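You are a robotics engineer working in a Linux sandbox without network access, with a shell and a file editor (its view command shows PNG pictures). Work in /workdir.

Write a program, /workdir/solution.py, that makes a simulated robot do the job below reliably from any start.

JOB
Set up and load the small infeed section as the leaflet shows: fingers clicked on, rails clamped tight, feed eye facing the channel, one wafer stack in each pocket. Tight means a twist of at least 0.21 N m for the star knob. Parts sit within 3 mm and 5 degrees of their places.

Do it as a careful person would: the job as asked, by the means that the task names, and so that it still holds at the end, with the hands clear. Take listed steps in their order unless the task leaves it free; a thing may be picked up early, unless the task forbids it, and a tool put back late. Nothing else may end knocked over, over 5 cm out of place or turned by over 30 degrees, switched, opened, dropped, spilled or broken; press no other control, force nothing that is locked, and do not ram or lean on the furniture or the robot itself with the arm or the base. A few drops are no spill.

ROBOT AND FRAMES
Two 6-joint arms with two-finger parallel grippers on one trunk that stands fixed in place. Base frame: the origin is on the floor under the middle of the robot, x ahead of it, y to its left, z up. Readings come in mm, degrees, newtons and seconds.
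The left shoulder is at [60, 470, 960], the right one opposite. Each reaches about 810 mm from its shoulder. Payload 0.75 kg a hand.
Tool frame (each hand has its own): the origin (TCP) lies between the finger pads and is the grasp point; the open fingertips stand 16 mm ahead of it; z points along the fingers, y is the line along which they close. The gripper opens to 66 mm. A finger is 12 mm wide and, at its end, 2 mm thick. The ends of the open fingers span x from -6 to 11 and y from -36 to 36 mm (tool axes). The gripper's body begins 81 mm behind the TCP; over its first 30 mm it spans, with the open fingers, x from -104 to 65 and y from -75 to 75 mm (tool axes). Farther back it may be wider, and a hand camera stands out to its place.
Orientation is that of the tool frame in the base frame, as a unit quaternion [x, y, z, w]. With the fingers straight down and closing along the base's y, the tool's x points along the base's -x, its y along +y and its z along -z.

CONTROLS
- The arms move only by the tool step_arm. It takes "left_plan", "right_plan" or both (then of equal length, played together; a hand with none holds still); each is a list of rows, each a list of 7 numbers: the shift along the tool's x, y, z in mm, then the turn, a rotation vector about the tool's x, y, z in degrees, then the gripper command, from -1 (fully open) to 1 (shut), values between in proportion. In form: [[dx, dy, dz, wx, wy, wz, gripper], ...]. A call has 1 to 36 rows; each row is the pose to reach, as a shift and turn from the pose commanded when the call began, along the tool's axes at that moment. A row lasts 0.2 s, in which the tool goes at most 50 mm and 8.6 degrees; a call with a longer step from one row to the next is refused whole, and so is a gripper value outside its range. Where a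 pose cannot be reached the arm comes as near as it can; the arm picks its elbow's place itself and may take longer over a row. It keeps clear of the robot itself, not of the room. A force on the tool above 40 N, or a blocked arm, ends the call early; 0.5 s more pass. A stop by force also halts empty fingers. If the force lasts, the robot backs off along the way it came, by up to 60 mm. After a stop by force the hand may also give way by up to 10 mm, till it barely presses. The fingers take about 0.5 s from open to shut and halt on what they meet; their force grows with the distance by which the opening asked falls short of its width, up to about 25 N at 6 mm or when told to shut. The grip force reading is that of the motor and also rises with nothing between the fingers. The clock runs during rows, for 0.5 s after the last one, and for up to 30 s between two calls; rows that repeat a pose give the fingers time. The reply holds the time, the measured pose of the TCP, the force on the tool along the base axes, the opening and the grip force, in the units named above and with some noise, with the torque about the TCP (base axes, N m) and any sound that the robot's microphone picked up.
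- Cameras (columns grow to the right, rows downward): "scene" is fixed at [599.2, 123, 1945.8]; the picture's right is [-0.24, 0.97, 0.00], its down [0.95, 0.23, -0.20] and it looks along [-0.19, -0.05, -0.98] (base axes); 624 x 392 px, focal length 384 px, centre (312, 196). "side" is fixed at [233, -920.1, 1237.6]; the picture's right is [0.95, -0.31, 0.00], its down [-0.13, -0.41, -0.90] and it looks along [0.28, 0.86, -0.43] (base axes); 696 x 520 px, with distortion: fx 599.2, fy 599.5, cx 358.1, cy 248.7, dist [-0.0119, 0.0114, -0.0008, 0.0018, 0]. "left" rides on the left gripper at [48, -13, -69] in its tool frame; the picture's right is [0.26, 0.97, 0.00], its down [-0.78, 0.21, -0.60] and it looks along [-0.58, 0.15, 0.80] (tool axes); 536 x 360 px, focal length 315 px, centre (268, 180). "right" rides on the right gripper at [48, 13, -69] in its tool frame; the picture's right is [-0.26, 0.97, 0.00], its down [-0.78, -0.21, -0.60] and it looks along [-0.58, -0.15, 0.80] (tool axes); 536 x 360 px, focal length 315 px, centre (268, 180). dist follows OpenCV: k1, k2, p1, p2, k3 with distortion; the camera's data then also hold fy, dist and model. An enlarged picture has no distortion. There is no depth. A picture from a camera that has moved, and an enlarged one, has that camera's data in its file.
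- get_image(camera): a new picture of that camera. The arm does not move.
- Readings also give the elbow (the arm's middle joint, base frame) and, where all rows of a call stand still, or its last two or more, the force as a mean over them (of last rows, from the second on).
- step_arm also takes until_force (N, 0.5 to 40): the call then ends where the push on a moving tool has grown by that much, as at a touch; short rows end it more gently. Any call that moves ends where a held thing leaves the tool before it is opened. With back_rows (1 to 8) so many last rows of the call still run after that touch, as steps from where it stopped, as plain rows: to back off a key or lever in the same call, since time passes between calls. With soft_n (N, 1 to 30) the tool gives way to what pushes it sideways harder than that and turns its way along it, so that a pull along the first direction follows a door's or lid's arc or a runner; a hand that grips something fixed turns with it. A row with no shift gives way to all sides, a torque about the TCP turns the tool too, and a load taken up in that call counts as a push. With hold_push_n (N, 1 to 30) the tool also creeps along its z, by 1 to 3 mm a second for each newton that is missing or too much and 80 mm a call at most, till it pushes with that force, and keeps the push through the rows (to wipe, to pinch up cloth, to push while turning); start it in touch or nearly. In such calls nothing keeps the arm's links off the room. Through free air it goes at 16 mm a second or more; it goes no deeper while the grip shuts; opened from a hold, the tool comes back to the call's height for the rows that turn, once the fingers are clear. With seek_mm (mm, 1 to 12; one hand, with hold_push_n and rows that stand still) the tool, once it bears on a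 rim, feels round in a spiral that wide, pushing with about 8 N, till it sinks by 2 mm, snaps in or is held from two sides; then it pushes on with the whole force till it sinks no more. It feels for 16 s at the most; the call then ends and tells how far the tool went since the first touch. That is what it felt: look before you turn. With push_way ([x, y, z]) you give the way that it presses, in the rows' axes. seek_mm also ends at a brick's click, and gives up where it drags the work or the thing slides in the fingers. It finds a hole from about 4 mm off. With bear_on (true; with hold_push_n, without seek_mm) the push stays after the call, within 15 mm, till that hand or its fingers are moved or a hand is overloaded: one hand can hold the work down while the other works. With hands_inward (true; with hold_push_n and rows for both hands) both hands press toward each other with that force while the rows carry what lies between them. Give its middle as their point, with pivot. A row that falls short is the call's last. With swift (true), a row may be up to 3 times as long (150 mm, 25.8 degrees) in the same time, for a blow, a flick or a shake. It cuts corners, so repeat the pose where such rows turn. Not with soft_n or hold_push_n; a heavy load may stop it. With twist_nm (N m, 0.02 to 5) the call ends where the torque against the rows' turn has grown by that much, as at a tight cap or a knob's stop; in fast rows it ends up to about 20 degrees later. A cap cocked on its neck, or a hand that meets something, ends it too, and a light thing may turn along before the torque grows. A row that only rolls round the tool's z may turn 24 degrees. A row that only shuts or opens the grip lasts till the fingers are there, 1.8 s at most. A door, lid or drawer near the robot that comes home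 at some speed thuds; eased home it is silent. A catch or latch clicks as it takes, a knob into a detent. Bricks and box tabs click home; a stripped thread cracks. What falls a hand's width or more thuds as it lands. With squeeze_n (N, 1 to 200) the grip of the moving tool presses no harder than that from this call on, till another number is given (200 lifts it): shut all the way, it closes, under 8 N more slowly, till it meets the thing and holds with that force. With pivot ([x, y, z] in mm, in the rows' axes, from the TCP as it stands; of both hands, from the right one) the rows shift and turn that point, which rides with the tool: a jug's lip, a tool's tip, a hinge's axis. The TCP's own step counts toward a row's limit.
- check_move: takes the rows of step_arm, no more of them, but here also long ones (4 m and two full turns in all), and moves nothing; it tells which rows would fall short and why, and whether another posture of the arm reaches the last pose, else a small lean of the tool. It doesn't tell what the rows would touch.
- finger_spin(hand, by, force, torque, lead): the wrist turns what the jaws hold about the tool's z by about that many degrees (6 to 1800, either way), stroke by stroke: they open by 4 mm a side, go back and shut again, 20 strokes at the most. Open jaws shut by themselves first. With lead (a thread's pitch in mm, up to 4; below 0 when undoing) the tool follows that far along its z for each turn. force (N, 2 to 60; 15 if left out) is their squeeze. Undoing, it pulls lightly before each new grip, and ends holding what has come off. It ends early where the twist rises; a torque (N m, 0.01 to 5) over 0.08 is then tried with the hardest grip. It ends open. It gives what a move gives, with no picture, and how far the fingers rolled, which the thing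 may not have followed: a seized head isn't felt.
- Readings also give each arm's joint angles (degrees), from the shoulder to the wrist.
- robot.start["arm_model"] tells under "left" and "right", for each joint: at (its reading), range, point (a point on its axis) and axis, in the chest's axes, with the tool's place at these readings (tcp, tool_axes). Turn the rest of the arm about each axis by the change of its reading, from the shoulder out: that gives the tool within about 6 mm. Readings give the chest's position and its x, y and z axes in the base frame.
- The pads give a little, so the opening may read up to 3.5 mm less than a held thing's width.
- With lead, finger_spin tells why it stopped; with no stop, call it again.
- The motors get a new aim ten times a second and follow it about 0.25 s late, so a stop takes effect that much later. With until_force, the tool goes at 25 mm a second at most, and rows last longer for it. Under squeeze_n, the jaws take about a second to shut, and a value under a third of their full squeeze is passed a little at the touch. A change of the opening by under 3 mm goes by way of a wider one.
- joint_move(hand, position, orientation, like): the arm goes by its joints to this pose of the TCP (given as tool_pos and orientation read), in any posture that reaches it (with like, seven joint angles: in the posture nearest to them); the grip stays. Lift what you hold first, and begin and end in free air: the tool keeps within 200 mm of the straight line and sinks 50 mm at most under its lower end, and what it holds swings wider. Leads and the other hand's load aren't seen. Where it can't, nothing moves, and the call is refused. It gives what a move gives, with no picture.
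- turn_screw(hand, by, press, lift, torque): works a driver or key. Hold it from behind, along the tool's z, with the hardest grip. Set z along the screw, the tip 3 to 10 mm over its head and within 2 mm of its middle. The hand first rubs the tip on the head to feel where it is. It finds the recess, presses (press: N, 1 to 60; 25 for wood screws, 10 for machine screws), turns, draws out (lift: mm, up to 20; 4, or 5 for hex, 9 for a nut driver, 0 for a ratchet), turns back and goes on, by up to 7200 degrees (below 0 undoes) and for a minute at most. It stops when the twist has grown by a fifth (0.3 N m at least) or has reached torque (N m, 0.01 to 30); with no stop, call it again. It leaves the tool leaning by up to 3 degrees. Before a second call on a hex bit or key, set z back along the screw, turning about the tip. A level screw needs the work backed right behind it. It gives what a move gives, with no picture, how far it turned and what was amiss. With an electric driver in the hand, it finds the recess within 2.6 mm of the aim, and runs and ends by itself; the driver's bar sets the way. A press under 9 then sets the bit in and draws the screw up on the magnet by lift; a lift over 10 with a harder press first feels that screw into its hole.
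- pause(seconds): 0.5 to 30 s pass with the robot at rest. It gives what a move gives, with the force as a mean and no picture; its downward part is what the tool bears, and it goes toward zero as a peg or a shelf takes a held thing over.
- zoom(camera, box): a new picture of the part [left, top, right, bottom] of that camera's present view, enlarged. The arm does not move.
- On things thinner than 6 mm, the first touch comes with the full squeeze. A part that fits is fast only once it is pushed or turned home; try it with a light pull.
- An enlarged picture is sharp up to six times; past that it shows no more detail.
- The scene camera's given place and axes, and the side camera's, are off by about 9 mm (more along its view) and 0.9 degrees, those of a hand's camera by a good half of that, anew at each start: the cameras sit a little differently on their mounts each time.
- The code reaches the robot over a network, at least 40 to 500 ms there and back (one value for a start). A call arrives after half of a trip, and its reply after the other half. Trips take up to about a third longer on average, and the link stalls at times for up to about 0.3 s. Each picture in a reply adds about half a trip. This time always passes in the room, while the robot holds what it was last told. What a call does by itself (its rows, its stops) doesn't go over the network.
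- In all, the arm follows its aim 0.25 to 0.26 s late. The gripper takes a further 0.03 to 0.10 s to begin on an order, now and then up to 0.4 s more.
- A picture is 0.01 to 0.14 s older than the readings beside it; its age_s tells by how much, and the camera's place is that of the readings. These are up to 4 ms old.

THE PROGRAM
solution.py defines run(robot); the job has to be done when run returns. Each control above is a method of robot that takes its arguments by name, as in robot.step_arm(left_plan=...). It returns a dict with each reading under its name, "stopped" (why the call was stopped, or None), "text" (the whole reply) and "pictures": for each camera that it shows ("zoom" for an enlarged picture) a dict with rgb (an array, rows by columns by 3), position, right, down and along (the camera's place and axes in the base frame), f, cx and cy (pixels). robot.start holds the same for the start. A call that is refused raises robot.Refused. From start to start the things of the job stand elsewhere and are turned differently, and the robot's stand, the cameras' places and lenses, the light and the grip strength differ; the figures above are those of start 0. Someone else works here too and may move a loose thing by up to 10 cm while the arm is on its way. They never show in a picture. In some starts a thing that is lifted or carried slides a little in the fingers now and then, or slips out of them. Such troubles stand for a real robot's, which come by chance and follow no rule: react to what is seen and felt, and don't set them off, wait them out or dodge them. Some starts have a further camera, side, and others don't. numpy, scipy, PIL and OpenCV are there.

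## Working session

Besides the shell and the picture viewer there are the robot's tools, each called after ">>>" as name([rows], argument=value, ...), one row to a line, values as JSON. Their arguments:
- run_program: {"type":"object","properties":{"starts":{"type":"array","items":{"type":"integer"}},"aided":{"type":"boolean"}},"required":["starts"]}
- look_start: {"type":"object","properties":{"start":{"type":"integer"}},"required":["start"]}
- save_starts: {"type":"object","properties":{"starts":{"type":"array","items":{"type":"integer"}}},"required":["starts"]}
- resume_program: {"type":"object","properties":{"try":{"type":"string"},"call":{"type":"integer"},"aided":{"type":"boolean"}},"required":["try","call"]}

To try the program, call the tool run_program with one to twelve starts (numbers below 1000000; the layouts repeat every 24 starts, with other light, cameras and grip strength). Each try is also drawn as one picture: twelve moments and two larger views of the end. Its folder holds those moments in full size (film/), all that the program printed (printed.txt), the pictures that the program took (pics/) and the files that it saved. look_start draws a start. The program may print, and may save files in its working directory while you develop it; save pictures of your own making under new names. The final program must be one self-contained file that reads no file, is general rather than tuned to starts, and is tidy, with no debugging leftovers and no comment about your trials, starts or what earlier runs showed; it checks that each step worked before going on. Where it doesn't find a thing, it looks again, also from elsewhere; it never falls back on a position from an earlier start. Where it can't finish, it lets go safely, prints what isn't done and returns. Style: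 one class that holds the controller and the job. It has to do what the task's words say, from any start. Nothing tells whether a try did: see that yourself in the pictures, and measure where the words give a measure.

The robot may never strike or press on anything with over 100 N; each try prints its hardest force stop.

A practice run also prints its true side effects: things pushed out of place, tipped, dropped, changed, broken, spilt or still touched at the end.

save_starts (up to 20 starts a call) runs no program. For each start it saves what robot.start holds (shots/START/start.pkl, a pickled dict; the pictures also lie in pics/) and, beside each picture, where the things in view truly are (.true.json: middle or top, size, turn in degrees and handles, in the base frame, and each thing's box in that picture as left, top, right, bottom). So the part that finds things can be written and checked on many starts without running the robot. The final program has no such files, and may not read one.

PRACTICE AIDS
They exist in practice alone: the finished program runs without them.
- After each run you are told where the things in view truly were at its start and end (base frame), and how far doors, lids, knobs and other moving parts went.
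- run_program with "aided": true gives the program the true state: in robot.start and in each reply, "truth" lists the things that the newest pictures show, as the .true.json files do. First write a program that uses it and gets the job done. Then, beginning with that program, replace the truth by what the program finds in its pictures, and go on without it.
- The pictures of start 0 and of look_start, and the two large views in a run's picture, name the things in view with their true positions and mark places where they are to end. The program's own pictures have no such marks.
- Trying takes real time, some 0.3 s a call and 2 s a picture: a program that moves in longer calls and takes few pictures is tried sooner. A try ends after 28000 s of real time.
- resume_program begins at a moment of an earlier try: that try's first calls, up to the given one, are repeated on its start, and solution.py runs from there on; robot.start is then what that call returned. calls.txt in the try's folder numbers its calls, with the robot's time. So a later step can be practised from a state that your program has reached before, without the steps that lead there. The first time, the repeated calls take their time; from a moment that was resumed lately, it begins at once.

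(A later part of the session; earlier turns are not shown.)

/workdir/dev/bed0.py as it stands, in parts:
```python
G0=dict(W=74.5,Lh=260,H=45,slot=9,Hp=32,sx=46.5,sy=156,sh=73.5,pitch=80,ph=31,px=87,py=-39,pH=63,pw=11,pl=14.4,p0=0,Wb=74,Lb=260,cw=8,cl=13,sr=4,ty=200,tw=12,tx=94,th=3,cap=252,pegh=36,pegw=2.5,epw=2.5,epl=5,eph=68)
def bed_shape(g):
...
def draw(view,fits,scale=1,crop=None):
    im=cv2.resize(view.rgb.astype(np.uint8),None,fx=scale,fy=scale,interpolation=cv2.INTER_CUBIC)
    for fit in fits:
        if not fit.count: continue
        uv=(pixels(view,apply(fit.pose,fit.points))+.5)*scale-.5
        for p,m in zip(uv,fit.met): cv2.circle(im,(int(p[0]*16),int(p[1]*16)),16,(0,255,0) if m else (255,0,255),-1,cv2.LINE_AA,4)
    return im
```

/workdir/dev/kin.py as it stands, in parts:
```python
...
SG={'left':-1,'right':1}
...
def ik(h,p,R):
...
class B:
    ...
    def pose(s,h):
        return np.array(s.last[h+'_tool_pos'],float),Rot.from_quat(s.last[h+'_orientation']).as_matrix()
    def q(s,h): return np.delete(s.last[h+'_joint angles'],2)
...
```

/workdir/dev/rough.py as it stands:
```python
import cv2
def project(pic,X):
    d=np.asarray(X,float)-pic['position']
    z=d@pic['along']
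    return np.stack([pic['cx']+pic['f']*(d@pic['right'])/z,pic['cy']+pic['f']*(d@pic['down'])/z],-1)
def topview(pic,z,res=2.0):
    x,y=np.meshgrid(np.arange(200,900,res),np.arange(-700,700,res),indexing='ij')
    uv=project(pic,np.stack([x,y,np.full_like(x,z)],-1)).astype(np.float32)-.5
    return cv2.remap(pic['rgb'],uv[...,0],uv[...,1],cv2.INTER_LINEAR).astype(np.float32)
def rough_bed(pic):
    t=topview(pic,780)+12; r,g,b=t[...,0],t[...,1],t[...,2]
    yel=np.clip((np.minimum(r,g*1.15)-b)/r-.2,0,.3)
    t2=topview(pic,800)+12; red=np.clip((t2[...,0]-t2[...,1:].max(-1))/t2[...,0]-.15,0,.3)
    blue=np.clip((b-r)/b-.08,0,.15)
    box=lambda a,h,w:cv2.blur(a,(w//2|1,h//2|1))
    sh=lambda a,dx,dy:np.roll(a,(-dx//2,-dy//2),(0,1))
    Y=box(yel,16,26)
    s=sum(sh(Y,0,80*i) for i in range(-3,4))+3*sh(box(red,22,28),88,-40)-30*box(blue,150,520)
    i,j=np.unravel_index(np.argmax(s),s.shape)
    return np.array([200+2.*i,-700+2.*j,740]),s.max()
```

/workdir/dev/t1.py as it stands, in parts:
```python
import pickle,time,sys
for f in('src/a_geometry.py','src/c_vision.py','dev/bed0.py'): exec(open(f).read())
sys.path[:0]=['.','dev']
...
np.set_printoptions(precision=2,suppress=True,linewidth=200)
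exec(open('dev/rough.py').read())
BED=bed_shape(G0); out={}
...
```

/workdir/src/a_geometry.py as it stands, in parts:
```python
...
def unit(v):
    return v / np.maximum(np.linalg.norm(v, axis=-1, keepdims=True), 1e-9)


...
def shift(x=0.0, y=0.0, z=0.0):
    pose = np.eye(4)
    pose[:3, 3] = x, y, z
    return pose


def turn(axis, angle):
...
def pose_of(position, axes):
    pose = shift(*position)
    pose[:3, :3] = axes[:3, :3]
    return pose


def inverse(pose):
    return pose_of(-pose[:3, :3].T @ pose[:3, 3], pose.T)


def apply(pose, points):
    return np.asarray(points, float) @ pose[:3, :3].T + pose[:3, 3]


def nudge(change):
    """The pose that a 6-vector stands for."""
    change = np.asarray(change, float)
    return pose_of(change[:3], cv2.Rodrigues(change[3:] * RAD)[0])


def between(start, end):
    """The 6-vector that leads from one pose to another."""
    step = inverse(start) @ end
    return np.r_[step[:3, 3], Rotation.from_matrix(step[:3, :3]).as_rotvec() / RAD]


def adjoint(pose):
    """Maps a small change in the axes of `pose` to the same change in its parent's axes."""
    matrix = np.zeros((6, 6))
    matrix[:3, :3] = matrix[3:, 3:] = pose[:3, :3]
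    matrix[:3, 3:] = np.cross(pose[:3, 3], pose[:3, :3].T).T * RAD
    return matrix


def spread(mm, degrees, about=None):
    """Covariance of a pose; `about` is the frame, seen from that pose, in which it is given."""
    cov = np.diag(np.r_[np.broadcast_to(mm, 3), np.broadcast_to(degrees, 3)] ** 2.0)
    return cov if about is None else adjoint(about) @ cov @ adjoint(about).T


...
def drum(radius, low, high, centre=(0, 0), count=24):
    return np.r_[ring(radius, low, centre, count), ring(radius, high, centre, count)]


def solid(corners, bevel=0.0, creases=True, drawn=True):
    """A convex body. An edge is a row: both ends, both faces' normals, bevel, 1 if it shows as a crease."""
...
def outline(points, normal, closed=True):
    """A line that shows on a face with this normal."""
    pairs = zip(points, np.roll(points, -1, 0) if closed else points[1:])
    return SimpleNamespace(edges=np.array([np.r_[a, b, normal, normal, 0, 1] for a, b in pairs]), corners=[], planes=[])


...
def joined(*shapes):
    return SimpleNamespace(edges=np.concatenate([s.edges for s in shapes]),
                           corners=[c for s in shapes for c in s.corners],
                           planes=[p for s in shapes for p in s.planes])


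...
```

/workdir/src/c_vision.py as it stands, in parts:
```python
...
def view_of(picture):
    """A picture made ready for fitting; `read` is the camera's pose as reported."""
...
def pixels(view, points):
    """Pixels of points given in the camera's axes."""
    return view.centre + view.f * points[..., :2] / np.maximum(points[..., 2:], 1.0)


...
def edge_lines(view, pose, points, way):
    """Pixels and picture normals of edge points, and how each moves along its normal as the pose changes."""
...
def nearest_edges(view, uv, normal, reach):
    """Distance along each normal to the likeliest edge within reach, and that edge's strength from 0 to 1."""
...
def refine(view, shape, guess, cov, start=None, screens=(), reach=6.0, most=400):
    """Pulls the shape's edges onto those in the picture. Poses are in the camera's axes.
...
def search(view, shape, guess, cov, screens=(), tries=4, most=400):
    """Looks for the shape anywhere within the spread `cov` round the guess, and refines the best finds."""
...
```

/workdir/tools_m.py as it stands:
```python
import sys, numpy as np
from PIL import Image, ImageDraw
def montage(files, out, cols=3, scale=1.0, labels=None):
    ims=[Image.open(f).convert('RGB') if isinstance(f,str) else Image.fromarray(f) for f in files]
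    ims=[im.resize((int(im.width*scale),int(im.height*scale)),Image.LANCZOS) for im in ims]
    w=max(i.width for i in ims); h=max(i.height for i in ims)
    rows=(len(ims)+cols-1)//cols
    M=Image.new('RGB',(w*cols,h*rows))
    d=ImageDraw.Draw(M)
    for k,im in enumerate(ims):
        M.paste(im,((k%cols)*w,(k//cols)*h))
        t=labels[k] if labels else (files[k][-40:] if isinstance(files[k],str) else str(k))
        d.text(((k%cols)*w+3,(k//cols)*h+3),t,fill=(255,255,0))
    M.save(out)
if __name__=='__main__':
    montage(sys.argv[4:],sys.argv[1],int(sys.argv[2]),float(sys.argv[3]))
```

View /workdir/tmp/m1.png

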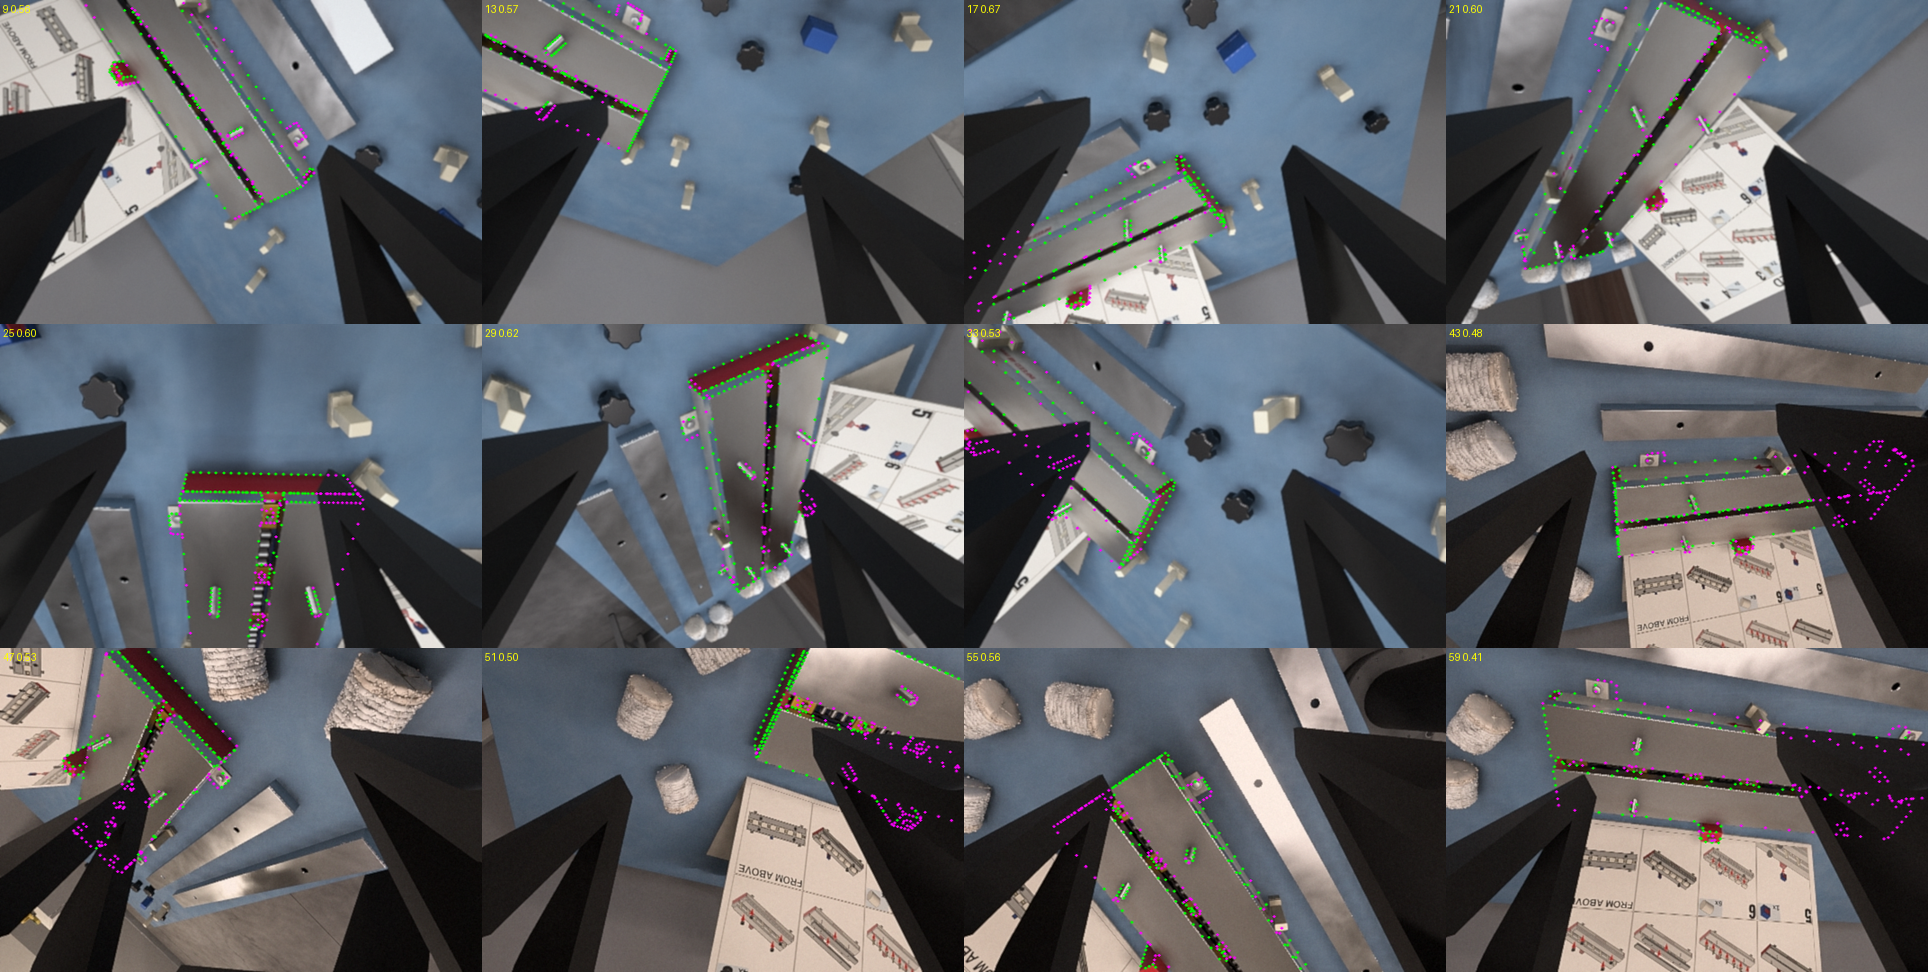

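```bash
cd /workdir; cat > dev/bundle.py <<'EOF'
import pickle,time,sys
for f in('src/a_geometry.py','src/c_vision.py','dev/bed0.py'): exec(open(f).read())
sys.path[:0]=['.','dev']
from tools_m import montage
import kin
np.set_printoptions(precision=2,suppress=True,linewidth=200)
exec(open('dev/rough.py').read())
def bundle(make,g,free,obs,iters=4,reach=6,sig=3,most=500):
    """obs: dicts view,guess,cov,pose,key ; make(g,key)->shape"""
    g=dict(g); g0=dict(g)
    for it in range(iters):
        H=np.eye(len(free))/sig**2; b=np.array([(g0[k]-g[k])/sig**2 for k in free]); cache={}; sup=[]
        for o in obs:
            key=o.get('key')
            if key not in cache:
                S=make(g,key); D=[]
                for k in free:
                    E=make({**g,k:g[k]+.02},key).edges[:,:6]; E=np.r_[E,E[:,[3,4,5,0,1,2]]]
                    j=np.argmin(((S.edges[:,None,:6]-E[None])**2).sum(-1),1); d=(E[j]-S.edges[:,:6])/.02; d[abs(d).max(1)>20]=0; D.append(d)
                cache[key]=S,np.array(D)
            S,D=cache[key]; v=o['view']
            fit=refine(v,S,o['guess'],o['cov'],o['pose'],reach=reach if it<iters-1 else 3,most=most); o['pose']=fit.pose; o['fit']=fit; sup.append(fit.support)
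            if not fit.count: continue
            uv,n,J=edge_lines(v,fit.pose,fit.points,fit.way)
            w=max(3,reach*(1-it/(iters-1)))
            gap,st=nearest_edges(v,uv,n,w); gap=np.where(st>0,gap,0)
            A=S.edges[:,:3]; d=S.edges[:,3:6]-A
            t=np.clip(((fit.points[:,None]-A)*d).sum(-1)/(d*d).sum(1),0,1)
            dist=np.linalg.norm(fit.points[:,None]-A-t[...,None]*d,axis=-1)+10*(1-abs(fit.way@unit(d).T)); j=dist.argmin(1); t=t[np.arange(len(j)),j][:,None]
            Jg=((D[:,j,:3]*(1-t)+D[:,j,3:]*t)*J[:,:3]).sum(-1).T
            noise=np.hypot(.5,.1*np.linalg.norm(J[:,:3],axis=1))
            W=st/(1+(gap/(w/2.5))**2)**2/noise**2*.3
            P=np.linalg.inv(o['cov']); Hpp=J.T@(W[:,None]*J)+P; Hgp=Jg.T@(W[:,None]*J); bp=J.T@(W*gap)-P@between(o['guess'],fit.pose)
            H+=Jg.T@(W[:,None]*Jg)-Hgp@np.linalg.solve(Hpp,Hgp.T); b+=Jg.T@(W*gap)-Hgp@np.linalg.solve(Hpp,bp)
        x=np.linalg.solve(H,b)
        for k,dx in zip(free,x): g[k]+=dx
    print(np.mean(sup),' '.join(f'{k}={g[k]:.2f}({s:.2f})' for k,s in zip(free,np.sqrt(np.diag(np.linalg.inv(H))))))
    return g
def toolpose(r,h): return pose_of(r[h+'_tool_pos'],Rotation.from_quat(r[h+'_orientation']).as_matrix())
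EOF
cat > dev/t2.py <<'EOF'
exec(open('dev/bundle.py').read())
ims=[];M={'left':[],'right':[]}
for i in range(20):
    s=pickle.load(open(f'shots/{i}/start.pkl','rb'))
    for h in M: M[h].append(inverse(toolpose(s,h))@view_of(s['pictures'][h]).read)
np.set_printoptions(precision=4)
for h in M: print(np.mean(M[h],0)[:3], np.std(M[h],0).max())
L=[e for e in pickle.load(open(f'runs/007_start0/log.pkl','rb')) if e['kind']=='pic']
for k in (67,68,69,70,71,72):
    e=L[k]; h=e['cam']; v=view_of(e['pic']); w=e['reply'][h+'_opening']; print(w)
    im=(255*(v.rgb/255)**.5).astype(np.uint8)
    T=inverse(np.mean(M[h],0))
    for s in(-1,1):
        for X in ([6,s*w/2,16],[-6,s*w/2,16],[11,s*(w/2+1.5),0],[19,s*(w/2+4),-30]):
            cv2.circle(im,tuple(int(a) for a in pixels(v,apply(T,X))),2,(255,0,0),-1)
    ims.append(im)
montage(ims,'tmp/m1.png',3,1.15)
EOF
python3 dev/t2.py
```

```text
[[  0.2564  -0.7759  -0.5763  47.8005]
 [  0.9666   0.2058   0.153  -12.6764]
 [ -0.0002  -0.5963   0.8027 -69.3297]] 0.28751318937842846
[[ -0.2559  -0.7758  -0.5767  47.859 ]
 [  0.9667  -0.2052  -0.1529  12.6939]
 [  0.0002  -0.5966   0.8025 -70.171 ]] 0.5449025370847898
66.0
46.0
33.0
15.9
10.0
0.0
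```

View /workdir/tmp/m1.png

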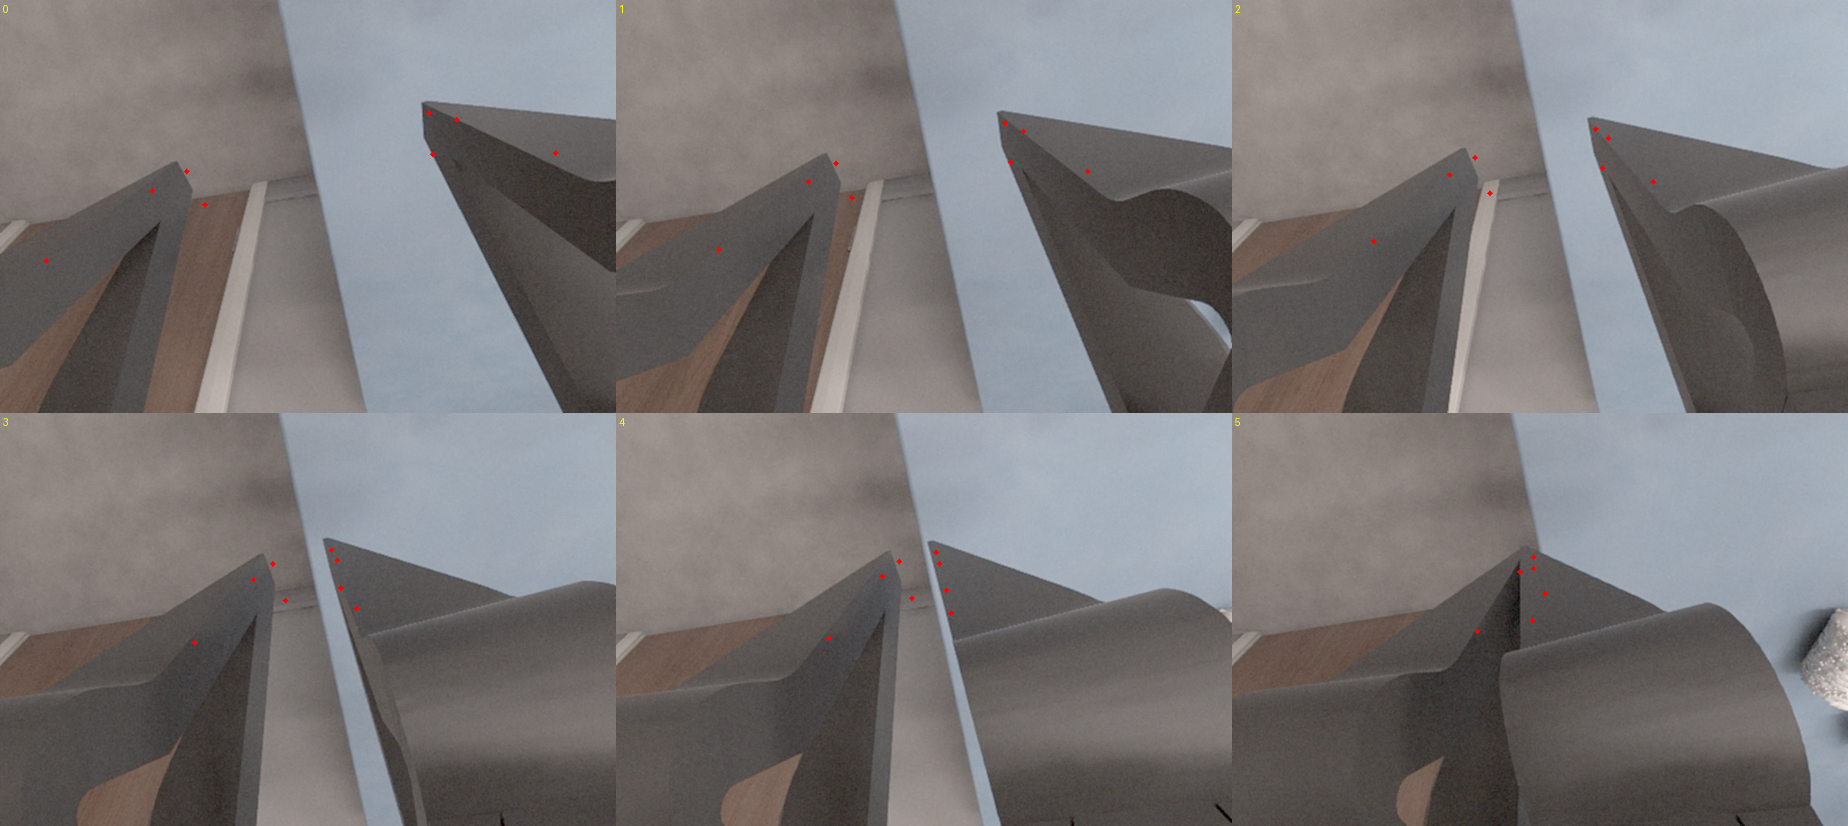

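```bash
cd /workdir; cat > dev/t3.py <<'EOF'
exec(open('dev/bundle.py').read())
J0=dict(tz=16,tx1=5,tx0=-5,ty=0,tt=1.5,bx1=19,bx0=-19,by=4,bt=18,vz=-3,vx=0,vx1=9,vx0=-9)
def jaws(g,w):
    G=SimpleNamespace(**g); S=[]
    for s in(-1,1):
        P=np.array([[x,y,G.tz] for x in(G.tx0,G.tx1) for y in(G.ty,G.ty+G.tt)]+[[x,y,-28] for x in(G.bx0,G.bx1) for y in(G.by,G.bt)])
        m=lambda P:(P+[0,w/2,0])*[1,s,1]
        b=solid(m(P)); b.edges=b.edges[b.edges[:,[2,5]].max(1)>-27]; S.append(b)
        yy=lambda z:G.ty+(G.by-G.ty)*(G.tz-z)/(G.tz+28)
        S.append(outline(m(np.array([[G.vx0,G.by,-28],[G.vx,yy(G.vz),G.vz],[G.vx1,G.by,-28]])),unit(np.array([0,-s,-.09])),False))
    return joined(*S)
obs=[]
def add(pic,r,h):
    v=view_of(pic); g=inverse(v.read)@toolpose(r,h); w=r[h+'_opening']; cov=spread(3,.4,inverse(g))
    f=search(v,jaws(J0,w),g,cov); obs.append(dict(view=v,guess=g,cov=cov,pose=f.pose,key=w,h=h))
try: J0=pickle.load(open('tmp/jaw.pkl','rb'))
except: pass
for i in range(20):
    s=pickle.load(open(f'shots/{i}/start.pkl','rb'))
    for h in('left','right'): add(s['pictures'][h],s,h)
for st in(0,6,12,15):
    L=[e for e in pickle.load(open(f'runs/007_start{st}/log.pkl','rb')) if e['kind']=='pic']
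    for k in (35,36,37,67,68,69): add(L[k]['pic'],L[k]['reply'],L[k]['cam'])
g=bundle(jaws,J0,list(J0),obs,6,12)
pickle.dump(g,open('tmp/jaw.pkl','wb'))
D=np.array([np.r_[between(inverse(o['guess']),inverse(o['pose'])),between(o['guess'],o['pose'])[:3],o['fit'].support] for o in obs])
print(D[:40].mean(0),D[:40].std(0)); print(D[40:52])
montage([draw(o['view'],[o['fit']]) for o in obs[40:46]],'tmp/m1.png',3,1.15)
EOF
python3 dev/t3.py | head -2;  python3 dev/t3.py
```

```text
0.5411541528877979 tz=16.66(0.59) tx1=9.89(0.41) tx0=0.36(0.43) ty=-0.73(0.19) tt=-0.13(0.11) bx1=23.31(0.38) bx0=-15.58(0.54) by=3.64(0.19) bt=13.50(0.34) vz=-2.68(0.73) vx=3.49(0.47) vx1=12.38(0.41) vx0=-5.68(0.51)
[ 0.42  0.4   0.59 -0.14  0.02  0.01  0.87 -0.46 -0.12  0.55] [3.02 2.48 4.03 0.08 0.11 0.13 3.63 2.97 3.24 0.09]
0.7910241574457133 tz=13.62(0.46) tx1=10.44(0.38) tx0=0.45(0.39) ty=-0.64(0.10) tt=-0.11(0.04) bx1=22.78(0.38) bx0=-13.42(0.44) by=2.87(0.12) bt=6.15(0.16) vz=-3.89(0.43) vx=4.22(0.38) vx1=9.35(0.38) vx0=-3.77(0.43)
[ 0.3   0.19 -0.34 -0.   -0.   -0.01 -0.08 -0.28  0.38  0.8 ] [2.97 2.76 5.5  0.12 0.13 0.27 3.64 2.99 5.1  0.09]
[[  4.64  -4.81   2.06   0.14   0.13  -0.02  -3.9   -3.96  -4.66   0.78]
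 [  4.64  -4.53   3.09   0.23   0.11   0.03  -3.19  -4.11  -5.41   0.77]
 [  4.65  -4.01   3.81   0.2    0.06  -0.04  -2.32  -4.28  -5.63   0.71]
 [  1.75  -0.21  -1.78  -0.04  -0.04   0.13  -0.71  -1.94   1.34   0.86]
 [  1.78  -0.26  -0.9    0.07   0.03  -0.    -0.33  -1.98   0.5    0.82]
 [  1.5   -0.34   0.72   0.16   0.13  -0.02   0.4   -1.64  -0.92   0.85]
 [  4.69  -0.14 -11.46  -0.23   0.13  -0.06  -7.65  -3.06   9.34   0.78]
 [  4.63   0.16 -10.12  -0.05   0.16  -0.01  -6.88  -3.23   8.27   0.78]
 [  4.46   0.3   -8.26   0.05   0.21   0.    -5.81  -3.43   6.75   0.77]
 [ -2.9    3.18  -3.87  -0.22  -0.12   0.09  -0.26   3.11   5.19   0.87]
 [ -2.64   3.59  -2.79   0.02  -0.2    0.12   0.42   3.15   4.36   0.9 ]
 [ -2.97   3.56  -1.24   0.05  -0.05   0.04   1.21   3.46   3.08   0.86]]
```

View /workdir/tmp/m1.png

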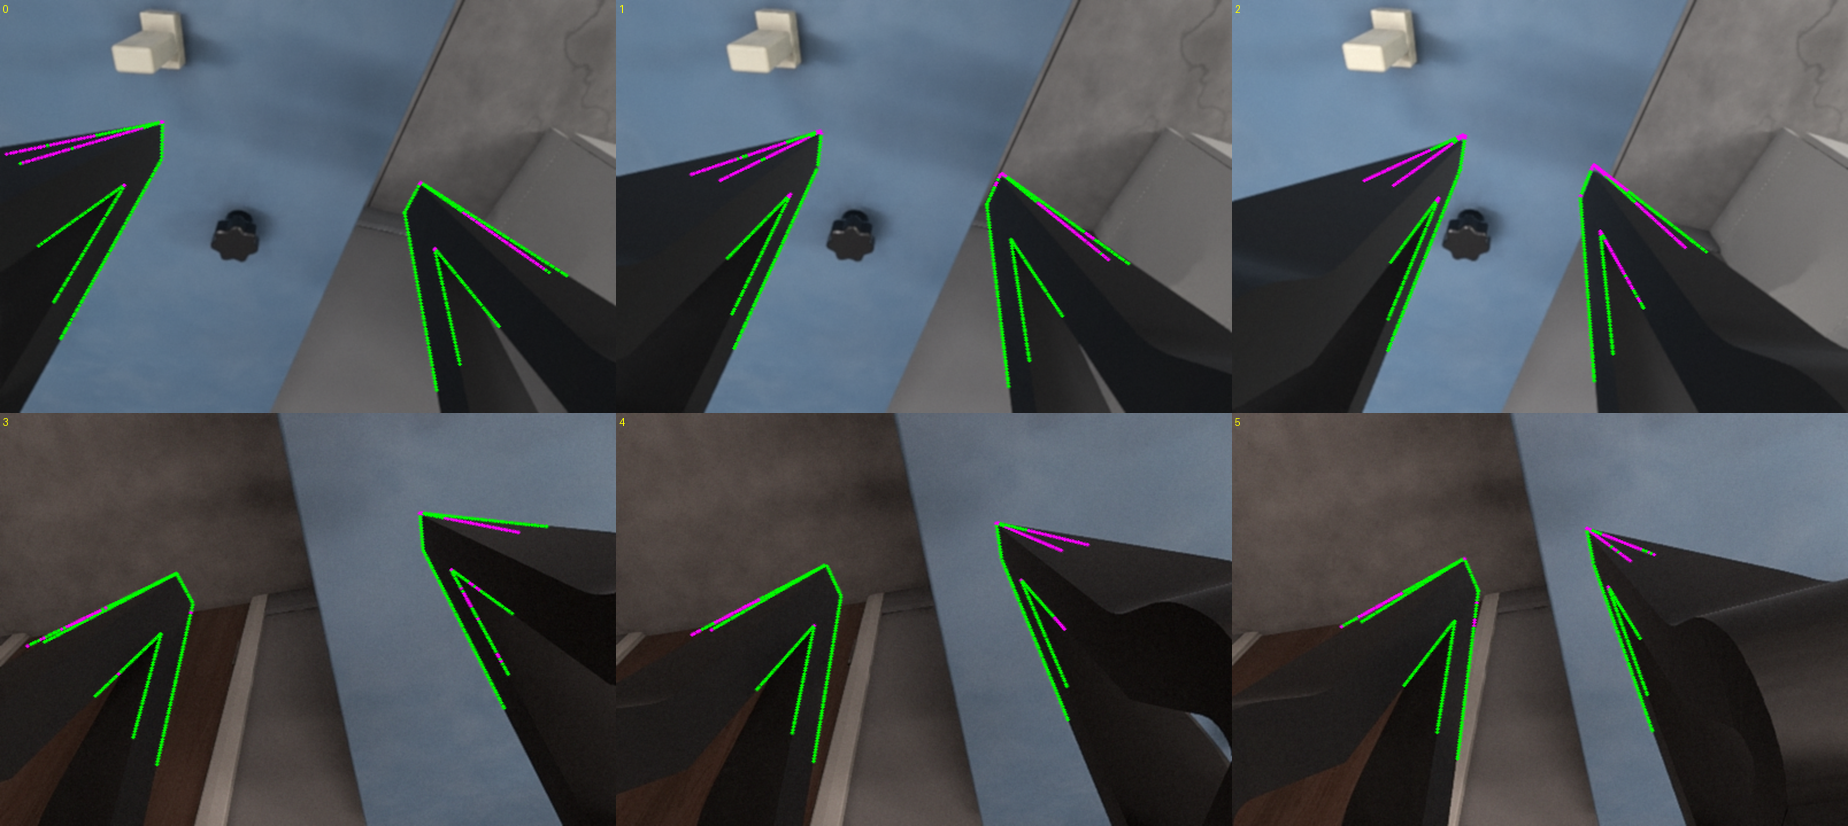

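```bash
cd /workdir; cat > dev/t3.py <<'EOF'
exec(open('dev/bundle.py').read())
J0=dict(tz=15,tz0=15,tx1=10.4,tx0=0.4,ty=-.4,ty0=-.4,tt=1.5,bx1=20,bx0=-13.5,by=3,bt=18,vz=-3.5,vx=4.2,vy=1,vx1=9.3,vx0=-3.8,vy1=3)
def jaws(g,w):
    G=SimpleNamespace(**g); S=[]
    for s in(-1,1):
        m=lambda P:(np.array(P)+[0,w/2,0])*[1,s,1]
        S.append(outline(m([[G.bx0,G.by,-28],[G.tx0,G.ty0,G.tz0],[G.tx1,G.ty,G.tz]]),-UP,False))
        S.append(outline(m([[G.tx1,G.ty+G.tt,G.tz],[G.bx1,G.bt,-28]]),-UP,False))
        S.append(outline(m([[G.vx0,G.vy1,-28],[G.vx,G.vy,G.vz],[G.vx1,G.vy1,-28]]),-UP,False))
    return joined(*S)
obs=[]
def add(pic,r,h):
    v=view_of(pic); g=inverse(v.read)@toolpose(r,h); w=r[h+'_opening']; cov=spread((3,3,5),.4,inverse(g))
    f=search(v,jaws(J0,w),g,cov); obs.append(dict(view=v,guess=g,cov=cov,pose=f.pose,key=w,h=h))
if len(sys.argv)>1: J0=pickle.load(open('tmp/jaw.pkl','rb'))
for i in range(20):
    s=pickle.load(open(f'shots/{i}/start.pkl','rb'))
    for h in('left','right'): add(s['pictures'][h],s,h)
for st in(0,6,12,15):
    L=[e for e in pickle.load(open(f'runs/007_start{st}/log.pkl','rb')) if e['kind']=='pic']
    for k in (35,37,38,67,69,70): add(L[k]['pic'],L[k]['reply'],L[k]['cam'])
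from scipy.optimize import least_squares
g=dict(J0); keys=list(g)
grp=list(range(40))+[40+i//3 for i in range(24)]
for it,w in enumerate((16,12,8,6,4,3,3)):
    n=len(keys); H=np.zeros((n+48*6,)*2); b=np.zeros(len(H)); H[:n,:n]=np.eye(n)/9
    first={}
    for o,k in zip(obs,grp):
        sl=np.r_[:n,n+6*k:n+6*k+6]
        if k not in first:
            first[k]=o; P=np.linalg.inv(o['cov']); H[np.ix_(sl[n:],sl[n:])]+=P; b[sl[n:]]-=P@between(o['guess'],o['pose'])
        o['pose']=first[k]['pose']
        t=np.linspace(.06,.94,20)[:,None,None]
        pts=lambda g:(lambda E:(E[:,:3]*(1-t)+E[:,3:6]*t).reshape(-1,3))(jaws(g,o['key']).edges)
        E=jaws(g,o['key']).edges; X=pts(g); way=np.tile(unit(E[:,3:6]-E[:,:3]),(20,1))
        uv,nn,J=edge_lines(o['view'],o['pose'],X,way); gap,st=nearest_edges(o['view'],uv,nn,w); gap=np.where(st>0,gap,0)
        A=np.c_[np.array([((pts({**g,kk:g[kk]+1})-X)*J[:,:3]).sum(1) for kk in keys]).T,J]; W=st/(1+(gap/(w/3))**2)**2
        H[np.ix_(sl,sl)]+=A.T@(W[:,None]*A); b[sl]+=A.T@(W*gap)
    x=np.linalg.solve(H,b)
    for i,kk in enumerate(keys): g[kk]+=x[i]
    for k,o in first.items(): o['pose']=o['pose']@nudge(x[n+6*k:n+6*k+6])
print(' '.join(f'{k}={g[k]:.2f}({s:.2f})' for k,s in zip(keys,np.sqrt(np.diag(np.linalg.inv(H))))))
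for o in obs: o['fit']=refine(o['view'],jaws(g,o['key']),o['guess'],o['cov'],o['pose']); o['pose']=o['fit'].pose
pickle.dump(g,open('tmp/jaw.pkl','wb'))
D=np.array([np.r_[between(inverse(o['guess']),inverse(o['pose'])),between(o['guess'],o['pose'])[:3],o['fit'].support] for o in obs])
print(D[:40].mean(0),D[:40].std(0),D[:,-1].min()); print(D[40:52])
montage([draw(o['view'],[o['fit']]) for o in obs[40:46]],'tmp/m1.png',3,1.15)
EOF
python3 dev/t3.py | head -2;  python3 dev/t3.py 1
```

```text
tz=15.15(0.58) tz0=14.88(0.58) tx1=9.19(0.49) tx0=-0.52(0.49) ty=0.07(0.03) ty0=-0.06(0.02) tt=1.73(0.16) bx1=17.96(0.46) bx0=-15.97(0.59) by=4.24(0.07) bt=20.53(0.28) vz=-2.53(0.58) vx=3.02(0.49) vy=1.81(0.03) vx1=8.13(0.46) vx0=-6.11(0.59) vy1=4.31(0.06)
[ 0.23  0.23 -0.13 -0.01 -0.   -0.04  0.15 -0.23  0.25  0.97] [3.32 2.78 6.38 0.15 0.19 0.3  4.2  3.38 5.67 0.02] 0.8975
tz=15.16(0.58) tz0=14.89(0.58) tx1=9.18(0.49) tx0=-0.52(0.49) ty=0.07(0.03) ty0=-0.05(0.02) tt=1.74(0.16) bx1=17.96(0.46) bx0=-15.99(0.59) by=4.25(0.07) bt=20.54(0.28) vz=-2.48(0.58) vx=2.98(0.49) vy=1.84(0.03) vx1=8.12(0.46) vx0=-6.13(0.59) vy1=4.32(0.06)
[ 0.23  0.23 -0.13 -0.01 -0.   -0.04  0.15 -0.23  0.25  0.97] [3.32 2.78 6.38 0.16 0.19 0.3  4.2  3.38 5.68 0.02] 0.9
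[[  4.64  -4.9    1.91   0.26   0.07   0.19  -4.18  -3.78  -4.72   0.99]
 [  4.73  -4.89   2.17   0.34   0.05   0.16  -4.13  -3.86  -4.99   1.  ]
 [  4.85  -5.11   3.18   0.33  -0.     0.12  -3.72  -4.02  -5.91   0.98]
 [  1.85  -0.22  -2.19  -0.11   0.07  -0.28  -0.79  -2.23   1.72   0.94]
 [  2.12  -0.22  -2.38  -0.01   0.01  -0.26  -0.99  -2.46   1.78   0.97]
 [  2.24  -0.47  -1.18   0.01  -0.03  -0.25  -0.5   -2.39   0.66   0.99]
 [  4.32  -0.14 -12.32  -0.32   0.22  -0.07  -7.97  -2.75  10.12   0.99]
 [  4.53   0.03 -12.21  -0.24   0.15   0.    -7.93  -2.84  10.05   0.97]
 [  4.43  -0.24 -11.44  -0.24   0.16  -0.    -7.64  -2.82   9.28   0.99]
 [ -2.51   3.7   -4.61  -0.21  -0.19   0.01  -0.23   2.83   6.08   0.98]
 [ -2.58   3.89  -4.67  -0.19  -0.18  -0.    -0.15   2.92   6.23   0.99]
 [ -2.62   3.63  -3.94  -0.15  -0.2   -0.05  -0.01   3.04   5.44   0.99]]
```

```bash
cd /workdir; cat >> dev/bed0.py <<'EOF'
def jaw_lines(opening):
    lines = ([[-16, 4.25, -28], [-0.5, -0.05, 14.9], [9.2, 0.07, 15.15]], [[9.2, 1.8, 15.15], [17.95, 20.55, -28]],
             [[-6.1, 4.3, -28], [3, 1.85, -2.5], [8.1, 4.3, -28]])
    return joined(*(outline((np.array(line) + [0, opening / 2, 0]) * [1, side, 1], -UP, False)
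                    for line in lines for side in (-1, 1)))
def jaw_bodies(opening):
    blade = np.r_[box((-0.5, 9.2), (0, 1.8), (15.2, 15.2)), box((-16, 19), (4.2, 20.6), (-28, -28)), box((-28, 22), (7.3, 26), (-60, -60))]
    knuckle = drum(10, 5, 27, (18.5, -47), 12)[:, [0, 2, 1]]
    return [(body + [0, opening / 2, 0]) * [1, side, 1] for body in (blade, knuckle) for side in (-1, 1)]
def cover(view,bodies,pose,margin=3):
    for b in bodies:
        hull=cv2.convexHull(np.clip(pixels(view,apply(pose,b)),-2e4,2e4).astype(np.int32))
        cv2.fillConvexPoly(view.covered,hull,1); cv2.polylines(view.covered,[hull],True,1,2*margin)
EOF
cat > dev/t4.py <<'EOF'
exec(open('dev/bundle.py').read())
F=pickle.load(open('tmp/fits.pkl','rb')); obs=[]; ims=[]; mounts={}
for st in(0,6,12,15):
    L=[e for e in pickle.load(open(f'runs/007_start{st}/log.pkl','rb')) if e['kind']=='pic']
    for h,ks,kj in(('left',range(9,35),35),('right',range(41,67),67)):
        e=L[kj]; v=view_of(e['pic']); g=inverse(v.read)@toolpose(e['reply'],h)
        M=search(v,jaw_lines(66),g,spread((3,3,6),.35,inverse(g))).pose; mounts[st,h]=M
        for k in(kj+2,kj+4):
            v=view_of(L[k]['pic']); cover(v,jaw_bodies(L[k]['reply'][h+'_opening']),M); im=(255*(v.rgb/255)**.5).astype(np.uint8); im[...,0]=np.where(v.covered,200,im[...,0]); ims.append(im)
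        for k in ks:
            v=view_of(L[k]['pic']); cover(v,jaw_bodies(66),M)
            obs.append(dict(view=v,guess=F[st,k].pose,pose=F[st,k].pose,cov=spread(5,1.5),st=st,h=h,k=k,reply=L[k]['reply'],cmd=L[k]['cmd'][h]))
montage(ims[:8],'tmp/m1.png',4,.6)
g={**G0,'ty':203,'tx':92}
g=bundle(lambda g,k:bed_shape(g),g,[k for k in g if k!='Lh'],obs,5,6)
pickle.dump((g,mounts,[{**{k:o[k] for k in('st','h','k','reply','cmd','fit')},'read':o['view'].read} for o in obs]),open('tmp/bed.pkl','wb'))
EOF
python3 dev/t4.py
```

```text
0.7492263722993198 W=74.75(0.03) H=44.21(0.06) slot=7.88(0.02) Hp=30.91(0.06) sx=46.61(0.04) sy=156.55(0.05) sh=72.21(0.13) pitch=79.64(0.03) ph=28.69(0.09) px=86.67(0.07) py=-39.43(0.08) pH=61.12(0.11) pw=10.60(0.05) pl=14.22(0.06) p0=0.36(0.07) Wb=73.29(0.04) Lb=260.04(0.02) cw=7.54(0.04) cl=13.62(0.07) sr=3.43(0.02) ty=206.30(0.06) tw=9.13(0.06) tx=92.76(0.06) th=3.21(0.15) cap=252.13(0.05) pegh=34.81(0.12) pegw=2.74(0.05) epw=1.05(0.21) epl=5.34(0.26) eph=65.76(0.26)
```

View /workdir/tmp/m1.png

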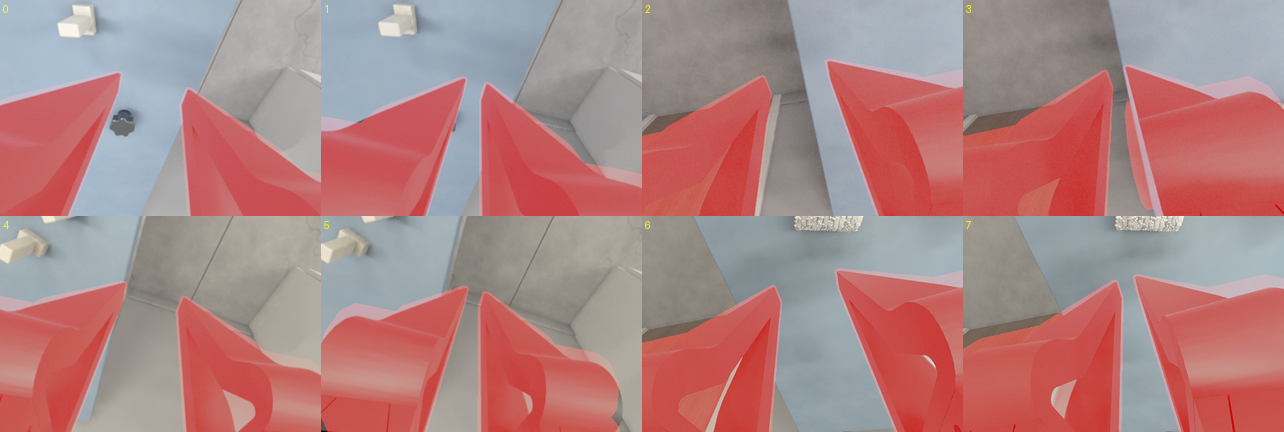

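```bash
cd /workdir; cat > dev/t5.py <<'EOF'
exec(open('dev/bundle.py').read())
from scipy.optimize import least_squares
g,mounts,obs=pickle.load(open('tmp/bed.pkl','rb'))
def chain(h,q,links=np.zeros(3)):
    s=kin.SG[h]; F=[shift(60,-470*s,960)@turn('z',s*q[0])]
    F.append(F[-1]@turn('y',q[1])); F.append(F[-1]@shift(59.55,0,300+links[0])@turn('y',q[2])); F.append(F[-1]@shift(0,0,300+links[1])@turn('z',s*q[3]))
    F.append(F[-1]@turn('y',q[4])); F.append(F[-1]@turn('z',s*q[5])@shift(0,0,199.7+links[2])); return F
def grav(h,q):
    F=chain(h,q); s=kin.SG[h]
    ms=[(1,.8,[10,0,200]),(2,.32,[0,0,105]),(3,.42,[0,0,-50]),(4,.12,[0,0,47]),(5,.75,[-15,0,-110])]
    ax=[(2,s),(1,1),(1,1),(2,s),(1,1),(2,s)]; t=np.zeros(6)
    for j in range(6):
        for k,m,c in ms:
            if k>=j: t[j]+=ax[j][1]*F[j][:3,ax[j][0]]@np.cross(apply(F[k],c)-F[j][:3,3],[0,0,-9.81*m])/1000
    return t
def model(h,o,x,use):
    d=x[:6]*use[0]+x[6:12]*o['tau']*use[1]+x[12:18]*o['dir']*use[2]
    return chain(h,o['q']+d,x[24:27]*use[4])[-1]@nudge(x[18:24]*use[3])
SD=np.r_[[2]*6,.01,.2,.3,1,1.5,1,[.3]*6,[2]*3,[1.5]*3,2,2,.01]
for st in(0,6,12,15):
    O=[o for o in obs if o['st']==st and o['fit'].support>.5]
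    prev={}
    for o in O:
        h=o['h']; T=toolpose(o['reply'],h); o['q']=kin.ik(h,T[:3,3],T[:3,:3]); o['tau']=grav(h,o['q']); o['dir']=np.sign(o['q']-prev.get(h,[0,-15,100,0,90,0])); prev[h]=o['q']
        o['meas']=inverse(o['fit'].pose)@mounts[st,h]  # tool in bed
        A=adjoint(inverse(o['meas'])); C=A@np.linalg.inv(o['fit'].weight+1e-4*np.eye(6))@A.T; o['C']=C
        o['W']=np.linalg.cholesky(np.linalg.inv(2*C+spread(.5,.15))).T
    for use in([1,0,0,0,0],[1,1,0,0,0],[1,1,0,1,0],[1,1,1,1,0],[1,1,1,1,1]):
        def raw(x):
            B=shift(x[0],x[1],740)@turn('z',x[2])
            return np.array([between(B@o['meas'],model(o['h'],o,x[3:30] if o['h']=='left' else x[30:],use)) for o in O])
        res=lambda x:np.r_[np.concatenate([o['W']@r for o,r in zip(O,raw(x))]),x[3:]/np.tile(SD,2)]
        s=least_squares(res,np.r_[550,0,0,np.zeros(54)],loss='soft_l1',f_scale=2); r=raw(s.x)
        print(st,use,'cost %.0f'%s.cost,'med',np.median(abs(r),0),'bed',s.x[:3])
        if use==[1,1,1,1,0]:
            for x in(s.x[3:30],s.x[30:]): print('    off',x[:6],'flex',x[6:12],'play',x[12:18],'tool',x[18:24])
    print('   meas sd',np.median([np.sqrt(np.diag(o['C'])) for o in O],0))
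EOF
python3 dev/t5.py
```

```text
0 [1, 0, 0, 0, 0] cost 106 med [1.11 1.48 1.82 0.27 0.43 0.13] bed [604.58  31.64   0.08]
0 [1, 1, 0, 0, 0] cost 99 med [1.33 1.48 1.84 0.29 0.4  0.13] bed [605.06  30.93   0.01]
0 [1, 1, 0, 1, 0] cost 80 med [1.11 1.5  1.36 0.23 0.33 0.13] bed [605.35  30.9    0.14]
0 [1, 1, 1, 1, 0] cost 72 med [1.08 1.54 1.46 0.2  0.33 0.09] bed [604.7   31.31   0.15]
    off [ 0.74  0.52 -0.39 -2.07  1.13  2.15] flex [-0.   -0.   -0.09  0.15  0.12 -0.03] play [0.03 0.01 0.03 0.06 0.02 0.09] tool [-1.25 -1.03 -0.2   0.01  0.39 -1.14]
    off [ 0.57  0.14  0.52 -0.82 -1.15 -1.71] flex [-0.    0.02 -0.09 -0.44 -0.19 -0.07] play [ 0.04 -0.01 -0.    0.05  0.    0.12] tool [-0.77  0.08 -1.13  0.07  0.07 -0.93]
0 [1, 1, 1, 1, 1] cost 68 med [1.03 1.23 1.25 0.24 0.31 0.09] bed [606.54  30.41   0.09]
   meas sd [1.33 1.99 1.94 0.4  0.37 0.21]
6 [1, 0, 0, 0, 0] cost 108 med [0.8  1.27 1.39 0.27 0.25 0.17] bed [502.57 -71.07   0.01]
6 [1, 1, 0, 0, 0] cost 93 med [0.57 1.24 1.28 0.27 0.2  0.15] bed [501.5  -71.32   0.02]
6 [1, 1, 0, 1, 0] cost 57 med [0.76 1.34 0.86 0.29 0.16 0.15] bed [503.33 -72.08   0.01]
6 [1, 1, 1, 1, 0] cost 54 med [0.66 1.16 0.91 0.28 0.16 0.1 ] bed [503.22 -72.14  -0.  ]
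    off [-0.74 -0.14  0.4   2.33  0.24  1.42] flex [ 0.    0.01 -0.06 -0.27  0.2   0.03] play [ 0.01  0.02  0.02  0.01  0.01 -0.  ] tool [-1.22  0.01  1.7  -0.07 -0.29 -0.78]
    off [ 0.55  0.42 -0.58 -1.88  0.78 -0.12] flex [ 0.   -0.    0.07  0.52 -0.2  -0.06] play [0.02 0.01 0.02 0.02 0.01 0.12] tool [-0.74  0.09  1.26  0.11  0.02 -0.07]
6 [1, 1, 1, 1, 1] cost 54 med [0.67 1.23 0.85 0.28 0.15 0.1 ] bed [503.34 -72.22  -0.01]
   meas sd [1.26 1.87 1.87 0.4  0.37 0.17]
12 [1, 0, 0, 0, 0] cost 121 med [1.58 1.51 2.37 0.24 0.48 0.2 ] bed [ 547.25 -119.13   -0.15]
12 [1, 1, 0, 0, 0] cost 108 med [1.62 1.41 2.33 0.23 0.52 0.17] bed [ 548.26 -119.66   -0.17]
12 [1, 1, 0, 1, 0] cost 81 med [1.   1.22 1.2  0.2  0.27 0.15] bed [ 547.98 -120.28   -0.25]
12 [1, 1, 1, 1, 0] cost 74 med [0.93 1.21 1.23 0.2  0.26 0.12] bed [ 547.8  -120.07   -0.24]
    off [ 1.5   0.75  0.29 -3.98  0.72  0.79] flex [-0.   -0.02 -0.08 -0.61 -0.36  0.56] play [ 0.03  0.01  0.05 -0.02  0.04  0.07] tool [-1.3  -0.56 -1.91 -0.06  0.37 -0.44]
    off [ 0.55  0.32  0.68 -1.57  1.66 -1.17] flex [-0.    0.01 -0.14 -0.59 -0.37  0.15] play [ 0.02 -0.01  0.05  0.02  0.05  0.05] tool [-1.33 -0.   -1.79 -0.17  0.42 -0.65]
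12 [1, 1, 1, 1, 1] cost 69 med [0.93 1.3  1.06 0.21 0.27 0.12] bed [ 549.67 -120.97   -0.3 ]
   meas sd [1.42 2.04 1.95 0.41 0.42 0.2 ]
15 [1, 0, 0, 0, 0] cost 78 med [1.06 1.16 1.05 0.22 0.32 0.11] bed [504.    22.65  -0.75]
15 [1, 1, 0, 0, 0] cost 75 med [1.   1.13 1.03 0.24 0.33 0.12] bed [504.03  23.43  -0.69]
15 [1, 1, 0, 1, 0] cost 65 med [0.94 1.14 1.14 0.22 0.29 0.12] bed [504.82  21.88  -0.84]
15 [1, 1, 1, 1, 0] cost 63 med [0.99 1.15 1.13 0.22 0.3  0.09] bed [504.86  21.81  -0.85]
    off [ 0.47  0.45 -0.26  1.24 -1.67  0.31] flex [-0.   -0.   -0.02 -0.04 -0.28  0.17] play [-0.03 -0.02 -0.02  0.03 -0.03  0.01] tool [-0.88 -0.1  -0.1  -0.07  0.08 -0.18]
    off [-0.82  0.16  0.2  -0.45  2.06 -0.94] flex [ 0.    0.01 -0.05 -0.08  0.15  0.04] play [-0.    0.01  0.01  0.01  0.03  0.03] tool [-0.67 -0.42  0.66 -0.14  0.2  -0.52]
15 [1, 1, 1, 1, 1] cost 62 med [0.97 1.11 1.15 0.21 0.3  0.09] bed [505.23  21.69  -0.85]
   meas sd [1.23 1.79 1.78 0.4  0.34 0.18]
```

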